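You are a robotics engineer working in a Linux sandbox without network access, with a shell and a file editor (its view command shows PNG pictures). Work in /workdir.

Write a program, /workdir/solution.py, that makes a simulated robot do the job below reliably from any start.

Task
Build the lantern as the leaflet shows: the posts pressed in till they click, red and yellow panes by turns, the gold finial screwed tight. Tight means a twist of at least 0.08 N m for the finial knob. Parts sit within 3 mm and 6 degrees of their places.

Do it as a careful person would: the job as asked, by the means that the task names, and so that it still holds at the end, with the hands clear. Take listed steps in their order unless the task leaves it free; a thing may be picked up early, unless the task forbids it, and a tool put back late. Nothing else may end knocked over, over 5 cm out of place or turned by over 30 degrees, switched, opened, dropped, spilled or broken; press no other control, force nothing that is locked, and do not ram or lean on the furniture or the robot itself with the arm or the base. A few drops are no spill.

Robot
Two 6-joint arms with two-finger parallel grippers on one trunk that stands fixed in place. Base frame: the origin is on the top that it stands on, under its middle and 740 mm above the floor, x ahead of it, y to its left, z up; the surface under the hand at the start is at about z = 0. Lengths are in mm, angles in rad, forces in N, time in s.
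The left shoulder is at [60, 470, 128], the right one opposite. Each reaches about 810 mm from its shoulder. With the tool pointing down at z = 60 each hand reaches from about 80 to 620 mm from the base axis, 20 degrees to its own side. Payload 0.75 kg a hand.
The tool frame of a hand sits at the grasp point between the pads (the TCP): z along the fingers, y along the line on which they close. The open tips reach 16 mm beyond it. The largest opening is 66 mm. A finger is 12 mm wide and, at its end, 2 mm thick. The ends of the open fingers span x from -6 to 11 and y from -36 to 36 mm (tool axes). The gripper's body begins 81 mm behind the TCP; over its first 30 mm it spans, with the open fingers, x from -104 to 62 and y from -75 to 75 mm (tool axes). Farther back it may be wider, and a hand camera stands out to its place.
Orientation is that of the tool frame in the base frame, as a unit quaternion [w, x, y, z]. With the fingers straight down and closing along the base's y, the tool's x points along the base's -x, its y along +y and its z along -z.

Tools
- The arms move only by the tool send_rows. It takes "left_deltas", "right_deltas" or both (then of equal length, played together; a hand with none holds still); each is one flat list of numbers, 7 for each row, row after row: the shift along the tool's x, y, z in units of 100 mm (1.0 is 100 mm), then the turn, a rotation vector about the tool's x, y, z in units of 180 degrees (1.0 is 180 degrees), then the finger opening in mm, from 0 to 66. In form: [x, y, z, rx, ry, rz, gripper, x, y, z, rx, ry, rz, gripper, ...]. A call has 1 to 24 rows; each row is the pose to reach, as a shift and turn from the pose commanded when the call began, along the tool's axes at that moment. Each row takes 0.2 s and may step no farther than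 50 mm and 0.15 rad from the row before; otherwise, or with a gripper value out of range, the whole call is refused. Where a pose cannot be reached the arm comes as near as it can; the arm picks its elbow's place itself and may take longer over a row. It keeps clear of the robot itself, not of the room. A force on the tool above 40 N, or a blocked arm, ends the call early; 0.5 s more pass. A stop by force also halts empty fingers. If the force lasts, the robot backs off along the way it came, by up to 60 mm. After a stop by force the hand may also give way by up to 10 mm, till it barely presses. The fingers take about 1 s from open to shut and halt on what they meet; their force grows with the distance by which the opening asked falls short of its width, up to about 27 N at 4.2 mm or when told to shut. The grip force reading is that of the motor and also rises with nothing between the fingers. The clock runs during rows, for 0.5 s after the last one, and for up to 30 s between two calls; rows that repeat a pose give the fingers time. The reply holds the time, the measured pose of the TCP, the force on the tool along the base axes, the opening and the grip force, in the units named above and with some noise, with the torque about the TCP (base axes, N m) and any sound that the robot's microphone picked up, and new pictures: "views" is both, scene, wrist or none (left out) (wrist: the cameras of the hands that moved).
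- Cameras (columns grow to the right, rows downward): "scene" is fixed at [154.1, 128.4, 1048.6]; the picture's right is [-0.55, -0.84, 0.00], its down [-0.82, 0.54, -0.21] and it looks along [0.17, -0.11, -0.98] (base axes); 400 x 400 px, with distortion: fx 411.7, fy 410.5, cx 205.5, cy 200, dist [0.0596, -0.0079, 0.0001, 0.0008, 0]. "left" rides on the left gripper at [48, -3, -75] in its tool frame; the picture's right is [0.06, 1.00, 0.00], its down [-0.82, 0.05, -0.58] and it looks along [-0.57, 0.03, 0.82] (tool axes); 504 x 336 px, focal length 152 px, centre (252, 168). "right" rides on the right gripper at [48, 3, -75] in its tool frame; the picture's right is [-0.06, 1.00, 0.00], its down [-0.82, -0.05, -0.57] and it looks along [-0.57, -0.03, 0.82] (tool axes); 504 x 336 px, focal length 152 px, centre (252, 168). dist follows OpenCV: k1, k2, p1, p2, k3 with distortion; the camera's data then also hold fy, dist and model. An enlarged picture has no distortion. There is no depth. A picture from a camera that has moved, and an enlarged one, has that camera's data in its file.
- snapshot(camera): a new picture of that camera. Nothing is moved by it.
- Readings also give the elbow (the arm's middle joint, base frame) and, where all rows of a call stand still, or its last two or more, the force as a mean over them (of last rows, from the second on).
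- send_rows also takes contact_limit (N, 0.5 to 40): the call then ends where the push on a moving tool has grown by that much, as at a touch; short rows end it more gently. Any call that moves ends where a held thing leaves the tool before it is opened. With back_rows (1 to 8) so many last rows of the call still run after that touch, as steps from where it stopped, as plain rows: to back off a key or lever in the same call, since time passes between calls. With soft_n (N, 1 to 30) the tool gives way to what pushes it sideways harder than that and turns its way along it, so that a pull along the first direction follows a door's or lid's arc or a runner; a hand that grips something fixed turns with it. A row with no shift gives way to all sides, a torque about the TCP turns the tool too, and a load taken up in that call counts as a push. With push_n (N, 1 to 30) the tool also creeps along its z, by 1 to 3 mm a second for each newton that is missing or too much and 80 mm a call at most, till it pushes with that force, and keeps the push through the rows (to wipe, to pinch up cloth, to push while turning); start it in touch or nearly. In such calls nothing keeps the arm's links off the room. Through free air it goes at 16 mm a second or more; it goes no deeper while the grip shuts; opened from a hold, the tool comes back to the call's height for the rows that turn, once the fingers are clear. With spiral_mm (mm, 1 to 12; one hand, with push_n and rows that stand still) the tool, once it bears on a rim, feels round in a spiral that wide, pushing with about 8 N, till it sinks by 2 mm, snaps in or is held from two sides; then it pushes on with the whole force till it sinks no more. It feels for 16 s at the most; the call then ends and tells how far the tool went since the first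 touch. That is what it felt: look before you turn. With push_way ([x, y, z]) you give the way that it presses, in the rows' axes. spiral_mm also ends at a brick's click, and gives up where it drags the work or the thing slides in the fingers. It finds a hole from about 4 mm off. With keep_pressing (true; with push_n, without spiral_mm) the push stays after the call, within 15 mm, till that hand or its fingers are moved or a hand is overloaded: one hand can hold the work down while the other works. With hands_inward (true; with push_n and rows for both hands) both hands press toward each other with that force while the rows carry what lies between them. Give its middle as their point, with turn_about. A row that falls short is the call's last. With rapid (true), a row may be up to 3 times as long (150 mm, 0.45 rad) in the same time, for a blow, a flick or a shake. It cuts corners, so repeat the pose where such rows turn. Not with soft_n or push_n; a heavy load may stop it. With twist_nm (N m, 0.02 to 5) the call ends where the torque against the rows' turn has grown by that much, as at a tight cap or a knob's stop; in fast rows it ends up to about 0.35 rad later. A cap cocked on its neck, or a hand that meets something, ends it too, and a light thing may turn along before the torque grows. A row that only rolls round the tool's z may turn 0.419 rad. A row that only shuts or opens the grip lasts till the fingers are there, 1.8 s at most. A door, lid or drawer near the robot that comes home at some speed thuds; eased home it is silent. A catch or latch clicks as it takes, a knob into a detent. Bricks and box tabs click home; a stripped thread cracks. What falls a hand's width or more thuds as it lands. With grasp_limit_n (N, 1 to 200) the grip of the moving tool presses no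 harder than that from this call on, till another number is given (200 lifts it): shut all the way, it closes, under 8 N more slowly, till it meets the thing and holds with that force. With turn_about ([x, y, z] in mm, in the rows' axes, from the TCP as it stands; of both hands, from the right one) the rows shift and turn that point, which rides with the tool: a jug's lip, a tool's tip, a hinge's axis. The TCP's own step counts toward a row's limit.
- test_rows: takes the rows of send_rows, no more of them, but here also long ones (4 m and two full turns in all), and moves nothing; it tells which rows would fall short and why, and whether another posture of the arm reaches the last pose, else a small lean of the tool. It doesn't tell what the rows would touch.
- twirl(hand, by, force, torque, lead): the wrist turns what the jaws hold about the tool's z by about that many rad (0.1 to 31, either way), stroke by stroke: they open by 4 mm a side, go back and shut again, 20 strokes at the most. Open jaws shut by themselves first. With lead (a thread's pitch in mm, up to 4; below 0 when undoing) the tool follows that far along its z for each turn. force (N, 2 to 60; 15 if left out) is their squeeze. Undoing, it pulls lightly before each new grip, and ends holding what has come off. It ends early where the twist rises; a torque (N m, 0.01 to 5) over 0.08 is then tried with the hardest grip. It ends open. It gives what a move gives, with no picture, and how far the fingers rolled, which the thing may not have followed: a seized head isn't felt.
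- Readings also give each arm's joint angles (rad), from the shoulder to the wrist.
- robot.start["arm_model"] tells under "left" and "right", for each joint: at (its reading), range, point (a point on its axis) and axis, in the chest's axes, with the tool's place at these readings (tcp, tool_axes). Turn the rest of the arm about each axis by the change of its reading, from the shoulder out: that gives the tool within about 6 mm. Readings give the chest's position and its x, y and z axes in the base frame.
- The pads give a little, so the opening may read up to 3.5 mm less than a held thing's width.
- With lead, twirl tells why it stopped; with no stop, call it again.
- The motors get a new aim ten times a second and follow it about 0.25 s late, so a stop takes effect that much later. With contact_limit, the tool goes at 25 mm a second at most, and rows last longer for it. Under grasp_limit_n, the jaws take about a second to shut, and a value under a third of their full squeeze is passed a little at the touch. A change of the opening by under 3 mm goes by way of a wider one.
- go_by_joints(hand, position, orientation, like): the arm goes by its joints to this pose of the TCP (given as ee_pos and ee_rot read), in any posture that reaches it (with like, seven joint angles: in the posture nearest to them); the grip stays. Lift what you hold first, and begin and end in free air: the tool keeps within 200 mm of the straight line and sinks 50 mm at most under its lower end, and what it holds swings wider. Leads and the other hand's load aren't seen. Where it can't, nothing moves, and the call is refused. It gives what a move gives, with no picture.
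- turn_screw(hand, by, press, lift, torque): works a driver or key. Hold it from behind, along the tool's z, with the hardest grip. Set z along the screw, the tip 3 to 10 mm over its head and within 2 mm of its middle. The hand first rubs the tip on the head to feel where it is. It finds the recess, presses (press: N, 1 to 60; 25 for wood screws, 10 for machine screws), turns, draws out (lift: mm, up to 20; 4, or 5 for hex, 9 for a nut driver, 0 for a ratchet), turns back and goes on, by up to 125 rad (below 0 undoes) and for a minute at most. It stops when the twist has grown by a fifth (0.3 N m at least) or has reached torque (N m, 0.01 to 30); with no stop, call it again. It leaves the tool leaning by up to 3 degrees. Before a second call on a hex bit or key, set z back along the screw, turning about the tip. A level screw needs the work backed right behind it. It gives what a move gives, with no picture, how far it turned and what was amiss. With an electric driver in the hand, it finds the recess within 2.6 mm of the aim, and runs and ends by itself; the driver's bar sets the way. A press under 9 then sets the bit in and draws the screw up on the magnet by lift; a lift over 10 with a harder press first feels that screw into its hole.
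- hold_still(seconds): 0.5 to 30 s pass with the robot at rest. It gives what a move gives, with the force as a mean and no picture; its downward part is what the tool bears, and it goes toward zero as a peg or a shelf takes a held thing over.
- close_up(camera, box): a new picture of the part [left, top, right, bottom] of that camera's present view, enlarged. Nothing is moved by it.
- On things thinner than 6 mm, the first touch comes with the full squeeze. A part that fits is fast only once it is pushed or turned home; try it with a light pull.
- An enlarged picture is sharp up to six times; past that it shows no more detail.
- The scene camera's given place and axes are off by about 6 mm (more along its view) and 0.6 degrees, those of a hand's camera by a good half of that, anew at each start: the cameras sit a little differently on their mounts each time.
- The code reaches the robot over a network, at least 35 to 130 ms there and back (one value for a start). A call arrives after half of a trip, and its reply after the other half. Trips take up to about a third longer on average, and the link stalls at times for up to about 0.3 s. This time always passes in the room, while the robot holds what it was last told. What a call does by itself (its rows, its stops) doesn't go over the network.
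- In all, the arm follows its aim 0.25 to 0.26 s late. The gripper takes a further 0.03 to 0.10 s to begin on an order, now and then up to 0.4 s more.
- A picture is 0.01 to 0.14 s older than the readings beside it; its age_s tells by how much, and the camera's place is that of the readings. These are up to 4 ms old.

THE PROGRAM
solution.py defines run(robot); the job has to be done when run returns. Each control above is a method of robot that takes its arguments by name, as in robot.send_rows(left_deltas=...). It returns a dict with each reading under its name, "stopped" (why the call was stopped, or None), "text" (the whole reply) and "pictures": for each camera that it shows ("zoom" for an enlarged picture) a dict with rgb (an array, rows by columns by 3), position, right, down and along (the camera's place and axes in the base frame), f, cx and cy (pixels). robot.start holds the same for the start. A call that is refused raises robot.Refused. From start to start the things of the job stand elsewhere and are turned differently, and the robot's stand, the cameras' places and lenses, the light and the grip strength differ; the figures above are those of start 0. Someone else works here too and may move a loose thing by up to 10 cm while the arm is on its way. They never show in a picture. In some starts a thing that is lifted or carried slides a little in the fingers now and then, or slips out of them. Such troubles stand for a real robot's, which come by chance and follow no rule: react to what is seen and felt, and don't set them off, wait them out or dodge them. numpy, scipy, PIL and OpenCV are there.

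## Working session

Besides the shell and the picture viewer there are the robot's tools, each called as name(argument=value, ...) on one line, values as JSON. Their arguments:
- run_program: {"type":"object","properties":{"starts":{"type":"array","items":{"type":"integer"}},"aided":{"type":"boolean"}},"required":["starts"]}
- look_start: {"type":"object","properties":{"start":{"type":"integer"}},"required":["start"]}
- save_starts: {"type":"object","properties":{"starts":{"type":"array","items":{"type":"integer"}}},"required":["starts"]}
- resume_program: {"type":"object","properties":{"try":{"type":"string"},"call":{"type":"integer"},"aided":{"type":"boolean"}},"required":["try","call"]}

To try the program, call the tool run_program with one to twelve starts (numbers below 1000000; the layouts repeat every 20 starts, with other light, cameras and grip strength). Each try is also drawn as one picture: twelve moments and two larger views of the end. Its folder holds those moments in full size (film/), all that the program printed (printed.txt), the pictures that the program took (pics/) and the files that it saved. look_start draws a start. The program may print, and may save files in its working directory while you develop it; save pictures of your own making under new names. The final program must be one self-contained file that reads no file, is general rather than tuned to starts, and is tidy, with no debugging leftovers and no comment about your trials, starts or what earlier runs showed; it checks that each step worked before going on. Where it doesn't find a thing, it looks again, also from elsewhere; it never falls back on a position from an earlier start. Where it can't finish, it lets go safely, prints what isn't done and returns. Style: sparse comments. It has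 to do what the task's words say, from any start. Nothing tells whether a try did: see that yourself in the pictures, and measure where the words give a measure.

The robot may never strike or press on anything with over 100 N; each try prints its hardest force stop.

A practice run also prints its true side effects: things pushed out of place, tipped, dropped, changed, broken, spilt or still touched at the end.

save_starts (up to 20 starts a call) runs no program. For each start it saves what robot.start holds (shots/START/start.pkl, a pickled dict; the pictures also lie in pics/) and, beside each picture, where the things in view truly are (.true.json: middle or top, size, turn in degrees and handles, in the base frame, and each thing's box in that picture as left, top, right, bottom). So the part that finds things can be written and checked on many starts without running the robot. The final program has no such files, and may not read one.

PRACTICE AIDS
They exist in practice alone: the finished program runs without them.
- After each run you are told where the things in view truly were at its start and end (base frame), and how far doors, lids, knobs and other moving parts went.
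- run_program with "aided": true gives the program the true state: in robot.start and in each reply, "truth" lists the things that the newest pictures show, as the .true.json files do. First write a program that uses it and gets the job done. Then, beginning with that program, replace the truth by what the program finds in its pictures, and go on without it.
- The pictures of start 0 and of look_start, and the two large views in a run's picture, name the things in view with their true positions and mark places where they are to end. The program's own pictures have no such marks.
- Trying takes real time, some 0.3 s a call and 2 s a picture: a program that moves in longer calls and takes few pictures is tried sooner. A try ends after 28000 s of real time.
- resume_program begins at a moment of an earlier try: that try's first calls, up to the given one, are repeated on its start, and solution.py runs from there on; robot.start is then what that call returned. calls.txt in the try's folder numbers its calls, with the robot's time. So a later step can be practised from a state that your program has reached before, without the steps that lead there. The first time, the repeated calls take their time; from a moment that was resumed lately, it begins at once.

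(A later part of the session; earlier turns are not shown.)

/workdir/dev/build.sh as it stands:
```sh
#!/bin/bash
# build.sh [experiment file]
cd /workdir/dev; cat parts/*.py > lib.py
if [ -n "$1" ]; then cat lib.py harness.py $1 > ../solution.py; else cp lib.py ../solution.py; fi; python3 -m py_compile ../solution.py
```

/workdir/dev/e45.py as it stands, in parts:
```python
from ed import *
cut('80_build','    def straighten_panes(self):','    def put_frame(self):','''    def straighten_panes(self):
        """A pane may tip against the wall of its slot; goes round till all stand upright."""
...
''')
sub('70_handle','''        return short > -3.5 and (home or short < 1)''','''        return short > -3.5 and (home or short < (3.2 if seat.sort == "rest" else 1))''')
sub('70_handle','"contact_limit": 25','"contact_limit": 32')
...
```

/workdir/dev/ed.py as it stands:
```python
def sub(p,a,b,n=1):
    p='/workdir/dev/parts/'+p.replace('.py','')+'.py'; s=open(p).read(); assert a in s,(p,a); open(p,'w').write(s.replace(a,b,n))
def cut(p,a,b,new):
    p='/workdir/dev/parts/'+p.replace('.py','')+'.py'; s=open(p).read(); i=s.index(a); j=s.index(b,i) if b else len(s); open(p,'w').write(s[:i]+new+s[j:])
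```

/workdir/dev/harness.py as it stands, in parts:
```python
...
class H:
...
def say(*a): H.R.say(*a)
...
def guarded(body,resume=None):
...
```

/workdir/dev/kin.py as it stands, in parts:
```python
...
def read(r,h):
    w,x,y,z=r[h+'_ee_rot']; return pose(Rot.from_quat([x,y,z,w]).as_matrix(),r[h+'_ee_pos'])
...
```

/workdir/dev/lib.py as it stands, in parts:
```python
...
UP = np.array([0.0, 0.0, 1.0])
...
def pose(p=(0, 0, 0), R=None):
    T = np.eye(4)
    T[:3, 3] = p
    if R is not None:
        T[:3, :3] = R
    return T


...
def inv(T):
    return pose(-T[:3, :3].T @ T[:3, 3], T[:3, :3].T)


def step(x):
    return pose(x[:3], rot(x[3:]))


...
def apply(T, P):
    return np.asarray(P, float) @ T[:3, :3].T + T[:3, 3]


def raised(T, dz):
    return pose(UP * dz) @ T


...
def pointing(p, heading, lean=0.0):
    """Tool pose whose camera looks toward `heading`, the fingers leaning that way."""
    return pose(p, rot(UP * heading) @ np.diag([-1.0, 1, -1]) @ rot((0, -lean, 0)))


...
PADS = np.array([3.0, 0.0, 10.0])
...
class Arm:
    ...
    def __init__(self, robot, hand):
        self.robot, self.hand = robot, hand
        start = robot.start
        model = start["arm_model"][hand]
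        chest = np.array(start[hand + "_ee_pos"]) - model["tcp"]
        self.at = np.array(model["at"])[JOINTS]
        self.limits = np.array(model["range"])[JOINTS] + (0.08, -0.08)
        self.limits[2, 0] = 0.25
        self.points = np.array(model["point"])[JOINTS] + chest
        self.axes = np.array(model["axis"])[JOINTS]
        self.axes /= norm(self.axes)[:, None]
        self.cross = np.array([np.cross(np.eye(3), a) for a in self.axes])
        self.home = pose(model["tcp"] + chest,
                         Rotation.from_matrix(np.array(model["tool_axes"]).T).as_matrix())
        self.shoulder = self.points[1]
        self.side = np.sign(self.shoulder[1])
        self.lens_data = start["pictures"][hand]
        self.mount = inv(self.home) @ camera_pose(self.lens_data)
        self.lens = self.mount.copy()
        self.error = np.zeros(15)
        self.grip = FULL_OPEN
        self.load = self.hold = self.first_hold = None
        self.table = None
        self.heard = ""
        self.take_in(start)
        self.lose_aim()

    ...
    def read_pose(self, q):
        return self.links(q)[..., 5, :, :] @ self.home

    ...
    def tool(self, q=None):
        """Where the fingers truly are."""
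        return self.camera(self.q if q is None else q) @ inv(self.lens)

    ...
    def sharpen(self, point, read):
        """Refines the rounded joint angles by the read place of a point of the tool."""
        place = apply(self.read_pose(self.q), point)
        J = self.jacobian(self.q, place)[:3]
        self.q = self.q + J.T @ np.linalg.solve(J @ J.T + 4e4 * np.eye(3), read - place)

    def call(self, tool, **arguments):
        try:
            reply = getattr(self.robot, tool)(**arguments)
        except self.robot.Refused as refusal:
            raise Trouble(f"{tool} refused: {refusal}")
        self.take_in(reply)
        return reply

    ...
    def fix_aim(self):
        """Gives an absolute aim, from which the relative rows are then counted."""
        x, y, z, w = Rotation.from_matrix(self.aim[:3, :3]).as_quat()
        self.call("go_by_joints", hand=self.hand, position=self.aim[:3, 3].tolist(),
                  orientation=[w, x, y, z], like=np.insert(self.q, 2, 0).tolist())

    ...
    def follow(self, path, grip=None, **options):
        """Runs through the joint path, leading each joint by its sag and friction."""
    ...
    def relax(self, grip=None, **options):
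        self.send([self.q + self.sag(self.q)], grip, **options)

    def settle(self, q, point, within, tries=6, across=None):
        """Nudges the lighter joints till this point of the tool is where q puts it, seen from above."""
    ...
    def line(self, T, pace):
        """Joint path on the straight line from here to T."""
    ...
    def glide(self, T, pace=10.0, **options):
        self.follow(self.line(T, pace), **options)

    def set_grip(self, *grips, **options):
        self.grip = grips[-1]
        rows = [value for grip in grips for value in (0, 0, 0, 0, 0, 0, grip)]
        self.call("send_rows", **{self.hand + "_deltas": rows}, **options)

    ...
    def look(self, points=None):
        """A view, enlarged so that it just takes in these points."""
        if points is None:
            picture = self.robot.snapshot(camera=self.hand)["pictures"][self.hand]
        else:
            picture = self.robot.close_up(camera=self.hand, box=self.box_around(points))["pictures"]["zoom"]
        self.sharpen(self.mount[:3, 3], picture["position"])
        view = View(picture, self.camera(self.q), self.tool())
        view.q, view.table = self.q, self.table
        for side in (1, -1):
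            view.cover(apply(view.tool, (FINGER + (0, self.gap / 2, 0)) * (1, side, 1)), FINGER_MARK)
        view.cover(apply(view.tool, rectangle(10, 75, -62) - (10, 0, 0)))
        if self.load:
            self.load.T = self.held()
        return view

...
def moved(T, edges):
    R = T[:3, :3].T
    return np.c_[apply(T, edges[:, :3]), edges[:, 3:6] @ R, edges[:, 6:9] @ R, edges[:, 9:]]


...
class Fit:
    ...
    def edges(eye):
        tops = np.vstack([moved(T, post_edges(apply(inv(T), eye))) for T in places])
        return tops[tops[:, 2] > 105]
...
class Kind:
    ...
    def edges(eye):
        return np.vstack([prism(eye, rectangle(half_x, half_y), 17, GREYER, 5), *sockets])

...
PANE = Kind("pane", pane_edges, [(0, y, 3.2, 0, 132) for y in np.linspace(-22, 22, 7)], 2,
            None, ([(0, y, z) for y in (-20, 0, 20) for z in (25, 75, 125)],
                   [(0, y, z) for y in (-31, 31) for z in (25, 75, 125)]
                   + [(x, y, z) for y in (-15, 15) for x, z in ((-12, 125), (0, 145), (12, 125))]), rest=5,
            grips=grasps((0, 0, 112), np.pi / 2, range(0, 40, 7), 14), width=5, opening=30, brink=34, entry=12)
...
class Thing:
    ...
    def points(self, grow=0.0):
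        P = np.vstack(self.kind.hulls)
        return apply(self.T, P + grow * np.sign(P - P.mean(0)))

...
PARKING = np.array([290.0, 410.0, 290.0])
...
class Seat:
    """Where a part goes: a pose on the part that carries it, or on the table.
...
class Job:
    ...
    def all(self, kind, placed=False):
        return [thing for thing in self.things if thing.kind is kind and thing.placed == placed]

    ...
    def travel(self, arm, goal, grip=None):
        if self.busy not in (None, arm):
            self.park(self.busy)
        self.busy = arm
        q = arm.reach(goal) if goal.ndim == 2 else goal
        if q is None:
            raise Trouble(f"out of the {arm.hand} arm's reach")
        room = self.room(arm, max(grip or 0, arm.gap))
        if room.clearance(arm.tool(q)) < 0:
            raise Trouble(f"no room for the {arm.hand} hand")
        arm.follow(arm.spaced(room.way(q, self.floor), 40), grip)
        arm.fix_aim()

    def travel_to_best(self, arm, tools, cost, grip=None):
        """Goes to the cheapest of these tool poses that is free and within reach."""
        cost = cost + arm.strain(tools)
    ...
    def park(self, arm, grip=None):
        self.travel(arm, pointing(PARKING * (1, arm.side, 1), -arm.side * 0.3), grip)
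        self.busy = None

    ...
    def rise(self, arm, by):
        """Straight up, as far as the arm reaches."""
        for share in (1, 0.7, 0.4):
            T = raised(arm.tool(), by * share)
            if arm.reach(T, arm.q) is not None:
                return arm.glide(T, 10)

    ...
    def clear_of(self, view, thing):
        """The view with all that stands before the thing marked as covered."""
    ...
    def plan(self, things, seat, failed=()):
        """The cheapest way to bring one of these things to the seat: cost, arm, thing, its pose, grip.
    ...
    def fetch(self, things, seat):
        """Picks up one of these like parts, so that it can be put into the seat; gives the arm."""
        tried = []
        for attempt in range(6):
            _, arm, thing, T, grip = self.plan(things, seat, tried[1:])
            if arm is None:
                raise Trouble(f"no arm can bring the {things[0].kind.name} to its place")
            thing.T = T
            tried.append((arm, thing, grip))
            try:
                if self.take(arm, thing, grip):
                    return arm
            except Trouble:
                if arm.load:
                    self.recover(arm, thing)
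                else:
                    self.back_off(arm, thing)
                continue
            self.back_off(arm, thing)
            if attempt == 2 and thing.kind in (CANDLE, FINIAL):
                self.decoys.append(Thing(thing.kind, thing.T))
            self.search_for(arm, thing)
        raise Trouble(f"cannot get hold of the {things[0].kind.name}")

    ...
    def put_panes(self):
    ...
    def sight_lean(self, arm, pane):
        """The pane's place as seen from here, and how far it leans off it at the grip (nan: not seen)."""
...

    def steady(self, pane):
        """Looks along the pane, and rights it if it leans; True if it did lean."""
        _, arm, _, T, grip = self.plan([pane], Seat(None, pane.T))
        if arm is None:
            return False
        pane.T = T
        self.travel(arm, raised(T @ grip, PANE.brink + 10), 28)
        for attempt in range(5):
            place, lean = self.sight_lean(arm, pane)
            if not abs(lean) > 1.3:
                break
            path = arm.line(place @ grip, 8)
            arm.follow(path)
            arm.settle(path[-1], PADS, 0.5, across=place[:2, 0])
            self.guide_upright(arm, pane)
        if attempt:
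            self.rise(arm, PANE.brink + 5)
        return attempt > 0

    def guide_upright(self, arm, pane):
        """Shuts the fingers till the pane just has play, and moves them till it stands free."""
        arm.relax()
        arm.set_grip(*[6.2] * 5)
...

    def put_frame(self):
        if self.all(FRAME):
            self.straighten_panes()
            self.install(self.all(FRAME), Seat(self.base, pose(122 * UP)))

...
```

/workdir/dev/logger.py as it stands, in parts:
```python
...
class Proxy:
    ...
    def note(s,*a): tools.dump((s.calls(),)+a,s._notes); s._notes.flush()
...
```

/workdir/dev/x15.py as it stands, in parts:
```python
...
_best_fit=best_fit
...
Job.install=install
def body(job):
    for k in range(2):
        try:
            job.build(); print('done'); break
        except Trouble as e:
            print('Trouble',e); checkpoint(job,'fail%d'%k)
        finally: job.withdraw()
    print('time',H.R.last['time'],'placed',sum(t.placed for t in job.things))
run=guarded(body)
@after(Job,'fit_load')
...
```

```bash
cd /workdir/dev; cat > e46.py <<'EOF'
from ed import *
sub('10_arm','''        self.sharpen(self.mount[:3, 3], picture["position"])
''','''        self.eyes.append(apply(inv(self.read_pose(self.q)), picture["position"]))
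        self.sharpen(np.median(self.eyes, 0), picture["position"])
''')
sub('10_arm','''        self.lens = self.mount.copy()
''','''        self.lens, self.eyes = self.mount.copy(), []
''')
sub('70_handle','''        arm.fix_aim()
        if arm.load:
            arm.set_grip(0)
''','''        if arm.load:
            arm.fix_aim()
            arm.set_grip(0)
''')
EOF
python3 e46.py; python3 - <<'EOF'
s=open('/workdir/dev/x15.py').read()
s=s.replace("run=guarded(body)","run=guarded(probe,'/workdir/runs/039_start61/cp_12.pkl')").replace("def body(job):",'''def quick(job,arm,pane,place):
    view=job.clear_of(arm.look(pane.points(12)),pane)
    fit=_best_fit([(view,pane.edges)],place,(0.3,0.5,0.5,0.003,0.04,0.005),3,[place@step((0,0,0,0,a,0)) for a in(-.06,-.03,.03,.06)])
    H.R.note('fit','quick',view,moved(fit.T,pane.edges(apply(inv(fit.T),view.T[:3,3]))),place,fit.T,fit.share,fit.seen)
    return '%+.2f(f%+.2f)'%(apply(inv(place)@fit.T,112*UP)[0],apply(inv(place)@arm.tool(),PADS)[0])
def probe(job):
    for a in job.arms: a.eyes=[]
    job.put_panes()
    for pane in [job.all(PANE,True)[k] for k in(1,2,4)]:
        _,arm,_,T,grip=job.plan([pane],Seat(None,pane.T)); pane.T=T
        job.travel(arm,raised(T@grip,44),28); place,lean=job.sight_lean(arm,pane); arm.glide(place@grip,8); place,lean=job.sight_lean(arm,pane)
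        for x in(0,.4,.8,1.2,1.6,.6,0,-.4,-.8,-1.2,-1.6,-.6,0,0):
            arm.settle(arm.line(place@pose((x,0,0))@grip,50)[-1],PADS,.2,across=place[:2,0]); arm.relax()
            arm.set_grip(*[6.2]*5); o=[quick(job,arm,pane,place)]
            arm.call('hold_still',seconds=2); o.append(quick(job,arm,pane,place))
            arm.set_grip(28); o.append('| '+quick(job,arm,pane,place))
            arm.call('hold_still',seconds=2); o.append(quick(job,arm,pane,place))
            say('PROBE',arm.hand,'%+.1f'%x,*o)
        job.rise(arm,40)
def body(job):''')
open('/workdir/dev/x22.py','w').write(s)
EOF
./build.sh x22.py
```

```text
(no output)
```

resume_program(try="039_start61", call=447)

```text
start 61: the program ran to its end; ended at 1277 s after 546 calls; force stops 0; side effects: none; picture: runs/041_start61/film.png
truly, at the start (base frame, mm): electric candle middle [489.0, 119.0, 36.0], turned -14.0 degrees; red pane middle [376.0, -261.0, 71.0], turned -73.0 degrees; yellow pane middle [396.0, -338.0, 71.0], turned -73.0 degrees; red pane middle [416.0, -249.0, 71.0], turned -73.0 degrees; yellow pane middle [439.0, -325.0, 71.0], turned -73.0 degrees; red pane middle [459.0, -236.0, 71.0], turned -73.0 degrees; yellow pane middle [482.0, -312.0, 71.0], turned -73.0 degrees; lantern frame middle [157.0, 164.0, 7.0], turned 99.0 degrees; lantern roof middle [188.0, -290.0, 35.0], turned -18.0 degrees; lantern post middle [363.0, 243.0, 79.0], turned 96.0 degrees; lantern post middle [368.0, 192.0, 79.0], turned 96.0 degrees; lantern post middle [374.0, 140.0, 79.0], turned 96.0 degrees; lantern post middle [414.0, 249.0, 79.0], turned 96.0 degrees; lantern post middle [420.0, 198.0, 79.0], turned 96.0 degrees; lantern post middle [426.0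, 146.0, 79.0], turned 96.0 degrees; finial knob middle [288.0, 125.0, 22.0], turned -159.0 degrees
truly, at the end (base frame, mm): electric candle middle [285.0, -70.0, 54.0], turned -14.0 degrees; red pane middle [312.0, -23.0, 84.0], turned -30.0 degrees; yellow pane middle [255.0, -19.0, 84.0], turned -150.0 degrees; red pane middle [230.0, -70.0, 84.0], turned -90.0 degrees; yellow pane middle [254.0, -125.0, 84.0], turned -30.0 degrees; red pane middle [315.0, -121.0, 84.0], turned -150.0 degrees; yellow pane middle [344.0, -70.0, 84.0], turned -90.0 degrees; lantern frame middle [157.0, 164.0, 7.0], turned 99.0 degrees; lantern roof middle [188.0, -290.0, 35.0], turned -18.0 degrees; lantern post middle [285.0, -138.0, 92.0], turned 46.0 degrees; lantern post middle [344.0, -104.0, 92.0], turned 75.0 degrees; lantern post middle [226.0, -37.0, 92.0], turned 75.0 degrees; lantern post middle [226.0, -105.0, 92.0], turned 60.0 degrees; lantern post middle [344.0, -36.0, 92.0], turned 75.0 degrees; lantern post middle [285.0, -2.0, 92.0], turned 75.0 degrees; finial knob middle [288.0, 125.0, 22.0], turned -159.0 degrees
```

```bash
cd /workdir/runs; grep -E "PROBE|LEAN|TROUBLE|Error" 041_start61/trace.txt | cut -c1-120
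```

```text
[478 746s]   LEAN left [310.46 -22.9 ] +2.46 gap 28.0 fingers +0.75
[481 749s]   LEAN left [310.26 -22.34] +2.10 gap 28.0 fingers +0.90
[494 762s] PROBE left +0.0 -0.15(f+0.13) +0.04(f+0.23) | -5.31(f+0.34) -5.25(f+0.41)
[503 772s] PROBE left +0.4 +0.47(f+0.63) +0.42(f+0.68) | -6.50(f+0.57) -6.44(f+0.76)
[512 782s] PROBE left +0.8 +0.67(f+0.95) +0.90(f+1.20) | +2.66(f+1.31) +2.53(f+1.24)
[521 792s] PROBE left +1.2 +0.31(f+0.73) +0.52(f+0.88) | +5.74(f+0.90) +5.92(f+1.23)
[531 802s] PROBE left +1.6 +0.60(f+1.24) +0.83(f+1.37) | +6.98(f+1.44) +7.19(f+1.49)
[543 815s] PROBE left +0.6 +0.07(f+0.85) +0.17(f+0.91) | -0.12(f+0.90) +0.23(f+0.89)
[558 830s] PROBE left +0.0 +0.04(f-0.44) +0.22(f-0.24) | -3.59(f-0.30) -3.60(f-0.31)
[567 840s] PROBE left -0.4 +0.21(f-0.13) +0.23(f-0.11) | -4.84(f-0.12) -4.97(f-0.20)
[582 855s] PROBE left -0.8 +0.12(f-0.82) +0.17(f-0.77) | -6.45(f-0.83) -6.45(f-0.84)
[596 870s] PROBE left -1.2 -0.68(f-1.08) -0.73(f-1.08) | +0.33(f-1.09) +0.34(f-1.09)
[606 880s] PROBE left -1.6 -1.64(f-1.80) -1.55(f-1.73) | +0.08(f-1.76) +0.08(f-1.87)
[618 892s] PROBE left -0.6 -0.05(f-0.94) +0.15(f-0.83) | -6.32(f-0.96) -6.35(f-0.89)
[629 904s] PROBE left +0.0 +0.63(f+0.30) +0.55(f+0.29) | -6.02(f+0.27) -5.95(f+0.33)
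[643 918s] PROBE left +0.0 +0.73(f-0.17) +0.74(f-0.03) | +3.97(f-0.10) +4.08(f-0.08)
[651 935s]   LEAN right [ 250.44 -123.23] +6.34 gap 28.0 fingers +0.02
[654 938s]   LEAN right [ 250.46 -123.11] +6.39 gap 28.0 fingers -1.12
[669 952s] PROBE right +0.0 -0.49(f-1.09) -0.47(f-1.04) | -0.13(f-1.25) -0.03(f-0.95)
[681 964s] PROBE right +0.4 +0.16(f+0.51) +0.57(f+0.95) | -2.91(f+0.96) -2.86(f+1.09)
[691 975s] PROBE right +0.8 +0.05(f+0.62) +0.13(f+0.55) | +0.16(f+0.04) +0.29(f+0.25)
[706 989s] PROBE right +1.2 +3.08(f+2.69) +2.99(f+2.64) | +3.00(f+2.68) +3.05(f+2.84)
[718 1001s] PROBE right +1.6 +0.51(f+1.12) +0.72(f+1.33) | -3.57(f+1.89) -3.59(f+1.96)
[733 1016s] PROBE right +0.6 +0.43(f+0.31) +0.34(f+0.48) | +0.32(f+0.30) +0.35(f+0.61)
[743 1026s] PROBE right +0.0 +0.29(f+0.36) +0.38(f+0.70) | +2.62(f+0.97) +2.56(f+1.03)
[755 1038s] PROBE right -0.4 +0.18(f-0.11) +0.12(f+0.12) | +3.65(f+0.21) +3.63(f+0.31)
[767 1050s] PROBE right -0.8 -0.02(f-0.83) +0.35(f-0.57) | +6.80(f-0.69) +6.73(f-0.65)
[777 1060s] PROBE right -1.2 -0.05(f-0.70) +0.03(f-0.72) | -0.17(f-1.65) -0.00(f-1.49)
[786 1070s] PROBE right -1.6 -0.77(f-1.73) -0.54(f-1.48) | +4.56(f-1.89) +4.59(f-1.66)
[801 1084s] PROBE right -0.6 -0.05(f-0.30) -0.53(f-0.81) | +0.01(f-0.16) +0.21(f-0.29)
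[811 1095s] PROBE right +0.0 +0.08(f-0.21) +0.02(f-0.19) | +0.04(f-0.21) +0.14(f-0.08)
[820 1104s] PROBE right +0.0 -0.14(f-0.38) +0.06(f-0.17) | -3.68(f+0.52) -3.80(f+0.27)
[825 1111s]   LEAN right [340.24 -72.92] +0.36 gap 28.3 fingers -0.02
[828 1114s]   LEAN right [340.35 -72.89] +0.44 gap 28.3 fingers +1.43
[839 1125s] PROBE right +0.0 -0.12(f+0.38) -0.08(f+0.75) | -4.18(f+1.15) -4.27(f+1.18)
[849 1135s] PROBE right +0.4 +0.60(f+1.61) +0.54(f+1.67) | +3.51(f+1.47) +3.49(f+1.46)
[860 1146s] PROBE right +0.8 +0.65(f+1.22) +0.62(f+1.25) | -2.61(f+1.57) -2.61(f+1.57)
[872 1158s] PROBE right +1.2 +2.47(f+1.90) +2.55(f+2.03) | +2.94(f+2.33) +2.93(f+2.33)
[883 1168s] PROBE right +1.6 +2.23(f+2.20) +2.49(f+2.57) | +2.87(f+2.37) +2.86(f+2.37)
[898 1182s] PROBE right +0.6 +0.56(f+1.45) +0.63(f+1.52) | +0.68(f+1.91) +0.27(f+1.98)
[909 1194s] PROBE right +0.0 +1.37(f+1.60) +1.36(f+1.61) | +3.83(f+1.42) +3.82(f+1.42)
[924 1208s] PROBE right -0.4 -0.57(f-0.96) -0.42(f-0.77) | +4.00(f-0.33) +3.97(f-0.33)
[934 1218s] PROBE right -0.8 +0.02(f-0.74) +0.39(f-0.58) | +6.45(f-0.17) +6.49(f-0.02)
[945 1229s] PROBE right -1.2 -0.57(f-0.60) -0.57(f-0.42) | +5.39(f-0.49) +5.47(f-0.49)
[960 1243s] PROBE right -1.6 -0.60(f-1.27) -0.59(f-1.25) | -0.42(f-0.94) -0.49(f-0.99)
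[972 1254s] PROBE right -0.6 -0.66(f-0.13) -0.66(f-0.17) | -0.53(f+0.28) -0.27(f+0.56)
[982 1265s] PROBE right +0.0 +0.05(f+0.28) -0.84(f+0.28) | -0.41(f+0.81) -0.32(f+0.88)
[992 1275s] PROBE right +0.0 -0.41(f+0.28) -0.36(f+0.31) | -0.39(f+0.60) -0.72(f+0.27)
```

```bash
cd /workdir/dev; python3 - <<'EOF'
s=open('/workdir/dev/x22.py').read()
i=s.index("        for x in(0,.4"); j=s.index("        job.rise(arm,40)")
s=s[:i]+'''        def to(x): arm.settle(arm.line(place@pose((x,0,0))@grip,50)[-1],PADS,.3,4,across=place[:2,0]); arm.relax()
        now='%+.2f'%lean
        for k,(g,lim) in enumerate([(7.2,200),(8,200),(8.8,200),(6.2,1)]*4):
            if abs(float(now[:5]))<1.5:
                to(3*(-1)**(k//4)); arm.set_grip(*[6.2]*2,28); now=quick(job,arm,pane,place)
            to(0); arm.set_grip(*[g]*8); a=quick(job,arm,pane,place); gap=arm.gap; t=H.R.last['time']
            arm.set_grip(28,grasp_limit_n=lim); dt=H.R.last['time']-t; g2=arm.gap
            if lim<200: arm.set_grip(28,grasp_limit_n=200)
            b=quick(job,arm,pane,place)
            say('PROBE',arm.hand,g,lim,'from',now[:5],'closed',a,gap,'open',b,g2,'%.1fs'%dt); now=b
'''+s[j:]
open('/workdir/dev/x23.py','w').write(s)
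EOF
./build.sh x23.py
```

```text
(no output)
```

resume_program(try="039_start61", call=447)

```text
start 61: the program ran to its end; ended at 1187 s after 527 calls; force stops 0; side effects: none; picture: runs/042_start61/film.png
truly, at the start (base frame, mm): electric candle middle [489.0, 119.0, 36.0], turned -14.0 degrees; red pane middle [376.0, -261.0, 71.0], turned -73.0 degrees; yellow pane middle [396.0, -338.0, 71.0], turned -73.0 degrees; red pane middle [416.0, -249.0, 71.0], turned -73.0 degrees; yellow pane middle [439.0, -325.0, 71.0], turned -73.0 degrees; red pane middle [459.0, -236.0, 71.0], turned -73.0 degrees; yellow pane middle [482.0, -312.0, 71.0], turned -73.0 degrees; lantern frame middle [157.0, 164.0, 7.0], turned 99.0 degrees; lantern roof middle [188.0, -290.0, 35.0], turned -18.0 degrees; lantern post middle [363.0, 243.0, 79.0], turned 96.0 degrees; lantern post middle [368.0, 192.0, 79.0], turned 96.0 degrees; lantern post middle [374.0, 140.0, 79.0], turned 96.0 degrees; lantern post middle [414.0, 249.0, 79.0], turned 96.0 degrees; lantern post middle [420.0, 198.0, 79.0], turned 96.0 degrees; lantern post middle [426.0, 146.0, 79.0], turned 96.0 degrees; finial knob middle [288.0, 125.0, 22.0], turned -159.0 degrees
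truly, at the end (base frame, mm): electric candle middle [285.0, -70.0, 54.0], turned -14.0 degrees; red pane middle [314.0, -19.0, 84.0], turned -30.0 degrees; yellow pane middle [255.0, -19.0, 84.0], turned -150.0 degrees; red pane middle [230.0, -70.0, 84.0], turned -90.0 degrees; yellow pane middle [257.0, -120.0, 84.0], turned -30.0 degrees; red pane middle [315.0, -121.0, 84.0], turned -150.0 degrees; yellow pane middle [347.0, -70.0, 84.0], turned -90.0 degrees; lantern frame middle [157.0, 164.0, 7.0], turned 99.0 degrees; lantern roof middle [188.0, -290.0, 35.0], turned -18.0 degrees; lantern post middle [285.0, -138.0, 92.0], turned 46.0 degrees; lantern post middle [344.0, -104.0, 92.0], turned 75.0 degrees; lantern post middle [226.0, -37.0, 92.0], turned 75.0 degrees; lantern post middle [226.0, -105.0, 92.0], turned 60.0 degrees; lantern post middle [344.0, -36.0, 92.0], turned 75.0 degrees; lantern post middle [285.0, -2.0, 92.0], turned 75.0 degrees; finial knob middle [288.0, 125.0, 22.0], turned -159.0 degrees
```

```bash
cd /workdir/runs; grep -E "TROUBLE|Error" 042_start61/trace.txt; grep -E "PROBE" 042_start61/trace.txt | cut -d' ' -f4- | sort -s -k2,2 | cut -c1-120
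```

```text
left 6.2 1 from +4.43 closed -0.21(f-0.09) 5.6 open -5.05(f-0.09) 27.6 1.1s
left 6.2 1 from -4.60 closed +0.51(f-0.15) 5.9 open +0.11(f-0.12) 27.8 1.5s
left 6.2 1 from -4.47 closed +0.55(f+0.63) 6.8 open -5.40(f+0.61) 27.8 1.3s
left 6.2 1 from -5.35 closed +0.36(f-0.19) 7.0 open +0.43(f+0.13) 27.8 1.3s
right 6.2 1 from -3.31 closed -0.05(f+0.79) 6.6 open -6.43(f+0.69) 27.6 1.1s
right 6.2 1 from -3.86 closed +0.37(f+0.21) 5.5 open +0.53(f+0.40) 28.6 1.5s
right 6.2 1 from +5.62 closed -0.03(f+0.18) 6.0 open -2.52(f+1.00) 28.0 1.3s
right 6.2 1 from -2.61 closed -0.41(f-0.77) 5.8 open +3.37(f-0.69) 27.8 1.1s
right 6.2 1 from -3.73 closed -0.29(f+0.57) 6.8 open -6.30(f+0.96) 27.8 1.1s
right 6.2 1 from -2.85 closed -0.15(f+0.28) 5.8 open +6.51(f+0.60) 27.7 1.5s
right 6.2 1 from +2.57 closed +0.16(f+0.73) 6.0 open +6.64(f+1.04) 28.0 1.1s
right 6.2 1 from +6.60 closed +6.64(f+0.44) 7.1 open +6.67(f+0.87) 28.1 1.3s
left 7.2 200 from +2.84 closed +0.16(f-0.60) 8.0 open +0.14(f-0.91) 28.0 1.3s
left 7.2 200 from -5.05 closed +0.53(f-0.05) 7.2 open +0.32(f-0.21) 28.2 1.1s
left 7.2 200 from +4.30 closed -0.63(f+0.51) 7.7 open -0.45(f+0.58) 27.7 1.2s
left 7.2 200 from -5.40 closed -0.55(f-0.02) 7.7 open -5.45(f+0.45) 27.7 1.5s
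right 7.2 200 from +6.32 closed -0.33(f-0.40) 8.0 open -0.29(f-0.18) 28.0 1.3s
right 7.2 200 from -6.43 closed -0.88(f-1.79) 7.2 open -6.25(f-1.61) 28.2 1.2s
right 7.2 200 from +3.31 closed +0.69(f+0.20) 7.9 open -2.30(f-0.50) 27.8 1.1s
right 7.2 200 from -2.52 closed +0.27(f+0.40) 8.0 open +0.40(f-0.01) 28.0 1.3s
right 7.2 200 from +6.81 closed +0.05(f+1.34) 7.6 open +6.72(f+1.70) 27.6 1.2s
right 7.2 200 from -6.30 closed +0.22(f+0.88) 7.6 open +0.58(f+1.37) 27.6 1.1s
right 7.2 200 from +6.51 closed -0.31(f+0.20) 7.4 open -2.77(f+0.54) 27.5 1.3s
right 7.2 200 from +6.64 closed -0.34(f+0.26) 7.9 open -0.37(f+0.55) 27.8 1.3s
left 8 200 from +3.70 closed +0.09(f-0.33) 8.2 open -0.05(f+0.79) 28.1 1.2s
left 8 200 from -3.96 closed +2.94(f+1.12) 9.0 open +2.89(f+1.10) 28.0 2.0s
left 8 200 from +3.51 closed +0.89(f-0.11) 7.2 open +4.89(f-0.10) 28.2 1.6s
left 8 200 from -5.45 closed +1.45(f+0.65) 7.4 open +0.37(f+0.62) 28.4 1.2s
right 8 200 from +4.62 closed +0.15(f-0.45) 8.2 open +0.20(f-0.25) 28.1 1.1s
right 8 200 from -6.25 closed +0.39(f+0.24) 8.5 open +0.43(f-0.06) 28.6 1.3s
right 8 200 from -2.30 closed +0.55(f-0.44) 7.7 open +6.87(f-0.29) 27.7 1.1s
right 8 200 from -2.43 closed +3.03(f+1.98) 7.9 open +2.99(f+1.55) 27.8 1.3s
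right 8 200 from +6.72 closed -0.32(f+0.83) 7.2 open -2.64(f+1.24) 28.2 1.3s
right 8 200 from +3.83 closed -0.04(f+0.64) 8.5 open +0.15(f+1.00) 27.5 1.1s
right 8 200 from -2.77 closed -0.28(f+0.71) 7.0 open -3.17(f+0.44) 28.0 1.4s
right 8 200 from -0.34 closed +0.17(f+1.47) 7.8 open +6.53(f+1.06) 27.8 1.3s
left 8.8 200 from +4.19 closed +0.16(f+0.13) 8.4 open -0.13(f+0.15) 28.4 1.5s
left 8.8 200 from +2.89 closed -0.58(f+0.19) 8.0 open -4.60(f-0.21) 28.0 1.2s
left 8.8 200 from +4.89 closed +0.61(f+0.04) 8.4 open -4.47(f+0.15) 28.4 1.9s
left 8.8 200 from -3.91 closed -1.05(f+0.39) 9.4 open -5.35(f+0.43) 28.4 1.7s
right 8.8 200 from +3.53 closed -0.68(f+0.57) 8.3 open -3.31(f+0.60) 28.3 1.2s
right 8.8 200 from -4.69 closed -0.09(f-0.36) 7.9 open +0.28(f-0.22) 27.8 1.1s
right 8.8 200 from +6.87 closed +0.15(f+0.10) 9.5 open +0.12(f-0.55) 27.5 1.2s
right 8.8 200 from +2.99 closed -2.36(f-1.43) 7.9 open -2.61(f-1.11) 27.8 1.1s
right 8.8 200 from -2.64 closed +0.13(f+0.77) 8.4 open -3.73(f+0.58) 28.4 1.3s
right 8.8 200 from -2.64 closed -0.06(f+0.33) 7.9 open -0.07(f+0.59) 27.8 1.1s
right 8.8 200 from -3.17 closed +2.39(f+1.23) 8.0 open +2.57(f+1.02) 28.0 1.3s
right 8.8 200 from +6.53 closed +6.69(f+0.83) 9.6 open +6.60(f+1.11) 27.6 1.0s
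```

```bash
cd /workdir/dev; cat > e47.py <<'EOF'
from ed import *
cut('80_build','    def steady(self, pane):','    def put_frame(self):','''    def steady(self, pane):
        """Looks along the pane, and nudges it between the fingers till it stays upright; True if it did lean."""
        _, arm, _, T, grip = self.plan([pane], Seat(None, pane.T))
        if arm is None:
            return False
        pane.T = T
        self.travel(arm, raised(T @ grip, PANE.brink + 10), 28)
        for attempt in range(12):
            place, lean = self.sight_lean(arm, pane)
            if not abs(lean) > 1.4:
                break
            path = arm.line(place @ pose((-0.4 * np.sign(lean), 0, 0)) @ grip, 8)
            arm.follow(path)
            arm.settle(path[-1], PADS, 0.4, 4, across=place[:2, 0])
            arm.relax()
            arm.set_grip(*[7.2] * 8)
            arm.set_grip(28)
        if attempt:
            self.rise(arm, PANE.brink + 5)
        return attempt > 0

''')
sub('60_job','pointing(PARKING * (1, arm.side, 1), -arm.side * 0.3), grip)','pointing(PARKING * (1, arm.side, 1), -arm.side * 1.2), grip)')
EOF
python3 e47.py; ./build.sh x15.py; grep -n "lean = 0.04" -B4 -A6 parts/70_handle.py; cat parts/40_room.py | sed -n 1,60p
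```

```text
323-
324-    def sight_seated(self, arm, thing):
325-        """How far a part's middle is seen from where it belongs, along its own axes; None if it is not seen."""
326-        view = self.clear_of(arm.look(thing.points(12)), thing)
327:        lean = 0.04 if thing.kind is PANE else 0.01
328-        starts = [raised(thing.T, dz) @ step((0, 0, 0, 0, a * lean, 0)) for dz in (0, 6) for a in (-1.6, -0.8, 0, 0.8, 1.6)]
329-        fit = best_fit([(view, thing.edges)], thing.T, (0.8, 0.8, 3, 0.01, lean, 0.01), 3, starts)
330-        middle = UP * thing.kind.height / 2
331-        return apply(inv(thing.T) @ fit.T, middle) - middle if fit.share > 0.45 else None
332-
333-    def confirm(self, arm, thing):


# ---------------------------------------------------------------- free ways

FIXTURES = [(0, 0, 3000, -100, 0), (0, 0, 45, 0, 1000), (60, 470, 115, 0, 210), (60, -470, 115, 0, 210)]


def hand_balls(gap):
    """Spheres (x, y, z, radius) that outline the hand."""
    finger = np.vstack([np.linspace(a, b, 10) for a, b in zip(FINGER[:4], FINGER[4:])])
    finger = np.c_[finger + (0, gap / 2, 0), np.zeros(len(finger))]
    rail = [(x, y, -93, 14) for x in (-18, 0, 18) for y in np.linspace(-62, 62, 7)]
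    cameras = [(48, y, -80, 16) for y in (-10, 10)] + [(x, 0, -115, 32) for x in (-75, -40, 30)]
    return np.vstack([finger, finger * (1, -1, 1, 1), rail, cameras,
                      [(0, 0, z, 42) for z in (-140, -170, -200)]])


class Room:
    """Distances from an arm, and what it holds, to the things around it."""

    def __init__(self, arm, solids, gap, loaded=False):
        self.arm, self.solids, self.balls = arm, solids, hand_balls(gap)
        if loaded:
            balls = arm.load.kind.balls
            self.balls = np.vstack([self.balls, np.c_[apply(arm.hold, balls[:, :3]), balls[:, 3]]])

    def lowest(self, tool):
        return (tool[..., 2, :3] @ self.balls[:, :3].T - self.balls[:, 3]).min(-1) + tool[..., 2, 3]

    def clearance(self, tool):
        """The least distance for each of these tool poses."""
        P = self.balls[:, :3] @ tool[..., :3, :3].swapaxes(-1, -2) + tool[..., None, :3, 3]
        points = P.reshape(-1, 3)
        x, y, r, low, high = self.solids.T
        near = ((x + r > points[:, 0].min() - 70) & (x - r < points[:, 0].max() + 70)
                & (y + r > points[:, 1].min() - 70) & (y - r < points[:, 1].max() + 70))
        x, y, r, low, high = self.solids[near].T
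        aside = np.hypot(P[..., :1] - x, P[..., 1:2] - y) - r
        above = np.maximum(P[..., 2:] - high, low - P[..., 2:])
        away = np.where((aside > 0) & (above > 0), np.hypot(aside, above), np.maximum(aside, above))
        return (away.min(-1) - self.balls[:, 3]).min(-1)

    def way(self, goal, floor):
        """Corners of a free joint path from here to the goal, over `floor` but for its ends."""
        for margin, widening in ((16, 0.2), (10, 0.1), (5, 0.02)):
            corners = self.search(goal, floor, margin, widening)
            if corners:
                return corners
        raise Trouble(f"no free way for the {self.arm.hand} arm")

    def search(self, goal, floor, margin, widening):
        """A lazy roadmap; near its ends the path may be as tight as they are."""
        arm, rng = self.arm, np.random.default_rng(margin)
        nodes = [arm.q, goal]
        ends = arm.tool(np.array(nodes))
        end_room, end_low = self.clearance(ends), self.lowest(ends)
        known = {}
        for q, T, low in zip(nodes[:], ends, end_low):
            if low < floor:
                shifts = [UP * (floor + 8 - low)] + [polar(90, yaw_of(T) + k * np.pi / 4, (floor - low) * 0.8)
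```

```bash
cd /workdir; ls; ls runs | tail -20; wc -l solution.py dev/parts/*
```

```text
__pycache__
dev
pics
runs
shots
solution.py
start0
034_start53
035_start53
036_start53
037_start53
038_start50
039_start55
039_start56
039_start57
039_start58
039_start59
039_start60
039_start61
039_start62
039_start63
039_start64
039_start65
039_start66
040_start61
041_start61
042_start61
  1985 solution.py
    92 dev/parts/00_head.py
   302 dev/parts/10_arm.py
   209 dev/parts/20_vision.py
   219 dev/parts/30_shapes.py
   109 dev/parts/40_room.py
   124 dev/parts/50_spot.py
   248 dev/parts/60_job.py
   397 dev/parts/70_handle.py
   182 dev/parts/80_build.py
  3867 total
```

```bash
cd /workdir/dev; cat build.sh; cat x15.py; cat harness.py
```

```text
#!/bin/bash
# build.sh [experiment file]
cd /workdir/dev; cat parts/*.py > lib.py
if [ -n "$1" ]; then cat lib.py harness.py $1 > ../solution.py; else cp lib.py ../solution.py; fi; python3 -m py_compile ../solution.py
def f2(x): return np.round(x,2)
def rel(job,T): return f2(gap_between(job.base.T,T)[:3])
_best_fit=best_fit
def best_fit(sights,guess,doubt,slack,starts=()):
    fit=_best_fit(sights,guess,doubt,slack,starts)
    who=sys._getframe(1).f_code.co_name; th=sys._getframe(1).f_locals.get('thing'); who='slide' if who=='<genexpr>' else who; name=who+(' '+th.kind.name if th else '')
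    v=sights[0][0]
    E=np.vstack([moved(fit.T,shape(apply(inv(fit.T),v.T[:3,3]))) for _,shape in sights])
    H.R.note('fit',name,v,E,guess,fit.T,fit.share,fit.seen)
    d=gap_between(guess,fit.T); R=guess[:3,:3]
    say('  fit',name,'slack',slack,'moved',f2(R@d[:3]),f2(R@d[3:]/DEG),'share %.2f good %d'%(fit.share,fit.good),'at',f2(fit.T[:3,3]))
    return fit
@after(Survey,'find')
def _(r,s,group,span): say('find',group[0].kind.name,round(r[0],2),f2(r[1][:2,3]),round(yaw_of(r[1])/DEG))
@after(Job,'calibrate')
def _(r,job,a,s): say(a.hand,len(s),a.error*np.r_[[57.3]*6,K6,1,1,1],job.base.T[:3,3],yaw_of(job.base.T)/DEG)
@after(Job,'peck')
def _(r,job,arm,touch): say('  peck',f2(r),'off',f2((arm.held()-touch)[:2,3]))
@after(Arm,'press')
def _(r,arm,T,point,force,*a): say('  press',force,'short',f2(arm.held()[:3,3]-(T@arm.hold)[:3,3]),arm.heard,'F',H.R.last[arm.hand+'_contact_force'],'gap',arm.gap)
@after(Arm,'roll')
def _(r,arm,by,*a,**k): say('  roll',f2(by),r[0],round(r[1],3),'q6',round(arm.q[5],3),'gap',arm.gap,'z',f2(arm.tool()[:3,3]))
@after(Job,'take')
def _(r,job,arm,thing,grip): say('take',thing.kind.name,thing.tint,arm.hand,r,'gap',arm.gap,'lean',round(np.arccos(-grip[2,2])/DEG),'hold dev',f2(gap_between(inv(grip),arm.hold)*K6) if r else '')
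@after(Job,'let_go')
def _(r,job,arm,seat,P): say('LET GO',arm.hand,f2(P[:3,3]))
@after(Job,'line_up')
def _(r,job,arm,seat,show): say('line_up',f2(r[:3,3]),'q',f2(arm.q),'gap',arm.gap)
@after(Job,'sight_seated')
def _(r,job,arm,thing): say('seated',thing.kind.name,f2(thing.T[:2,3]),None if r is None else f2(r))
def _wrap(name):
    old=getattr(Job,name)
    def new(job,arm,*a):
        h=arm.hold; old(job,arm,*a); say(name,f2(gap_between(h,arm.hold)*K6))
    setattr(Job,name,new)
_wrap('sight_load'); _wrap('sight_slide')
@after(Job,'is_gone')
def _(r,job,arm,t):
    if r: say('RISEN',t.kind.name)
@after(Job,'steady')
def _(r,job,p): say('steadied' if r else 'upright')
@after(Job,'sight_lean')
def _(r,job,arm,p): say('  LEAN',arm.hand,f2(p.T[:2,3]),'%+.2f'%r[1],'gap',arm.gap,'fingers %+.2f'%apply(inv(r[0])@arm.tool(),PADS)[0])
_init=Trouble.__init__
def _tr(s,*a): _init(s,*a); say('TROUBLE',*a,[f.name for f in traceback.extract_stack()[-6:-1]])
Trouble.__init__=_tr
_install=Job.install
def install(job,things,seat):
    n=sum(t.placed for t in job.things)
    if sys._getframe(1).f_code.co_name!='pass_on' and not(things[0].kind is PANE and things[0].carrier is job.base): checkpoint(job,str(n))
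    say('=== install',things[0].kind.name,n)
    return _install(job,things,seat)
Job.install=install
def body(job):
    for k in range(2):
        try:
            job.build(); print('done'); break
        except Trouble as e:
            print('Trouble',e); checkpoint(job,'fail%d'%k)
        finally: job.withdraw()
    print('time',H.R.last['time'],'placed',sum(t.placed for t in job.things))
run=guarded(body)
@after(Job,'fit_load')
def _(fit,job,arm,sights,hold,turns,give):
    v,shape=sights[0]; name=('slide ' if give[0]<.5 else 'sight_load ')+arm.load.kind.name
    H.R.note('fit',name,v,moved(fit.T,shape(apply(inv(fit.T),v.T[:3,3]))),arm.held(),fit.T,fit.share,fit.seen)
    say('  fit',name,len(turns),'share %.2f good %d'%(fit.share,fit.good))


import sys, pickle, time, traceback, os, glob
sys.path.insert(0,'/workdir/dev')
from logger import Proxy
import tools
cv2.setNumThreads(1)
np.set_printoptions(suppress=True,linewidth=200,precision=2)
K6=np.array([1,1,1,57.3,57.3,57.3])
class H:
    R=None
def say(*a): H.R.say(*a)
def begin(robot,resume=None):
    R=H.R=Proxy(robot); tools.slim(globals())
    if resume is None: return Job(R)
    job,n=tools.restore(globals(),resume,R); R.offset=n
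    for a in job.arms: a.take_in(robot.start)
    return job
def checkpoint(job,name): tools.store(job,name,H.R.calls()); say('checkpoint',name)
def after(cls,name):
    def deco(f):
        old=getattr(cls,name)
        def new(*a,**k):
            r=old(*a,**k); f(r,*a,**k); return r
        setattr(cls,name,new)
    return deco
def note_fit(name,view,shape,guess,fit,*more):
    H.R.note('fit',name,view,moved(fit.T,shape(apply(inv(fit.T),view.T[:3,3]))),guess,fit.T,fit.share,fit.seen,*more)
def guarded(body,resume=None):
    def run(robot):
        job=begin(robot,resume)
        try: body(job)
        except Exception:
            say(traceback.format_exc()); print(traceback.format_exc().splitlines()[-1]); checkpoint(job,'fail')
        finally: H.R.save()
    return run
```

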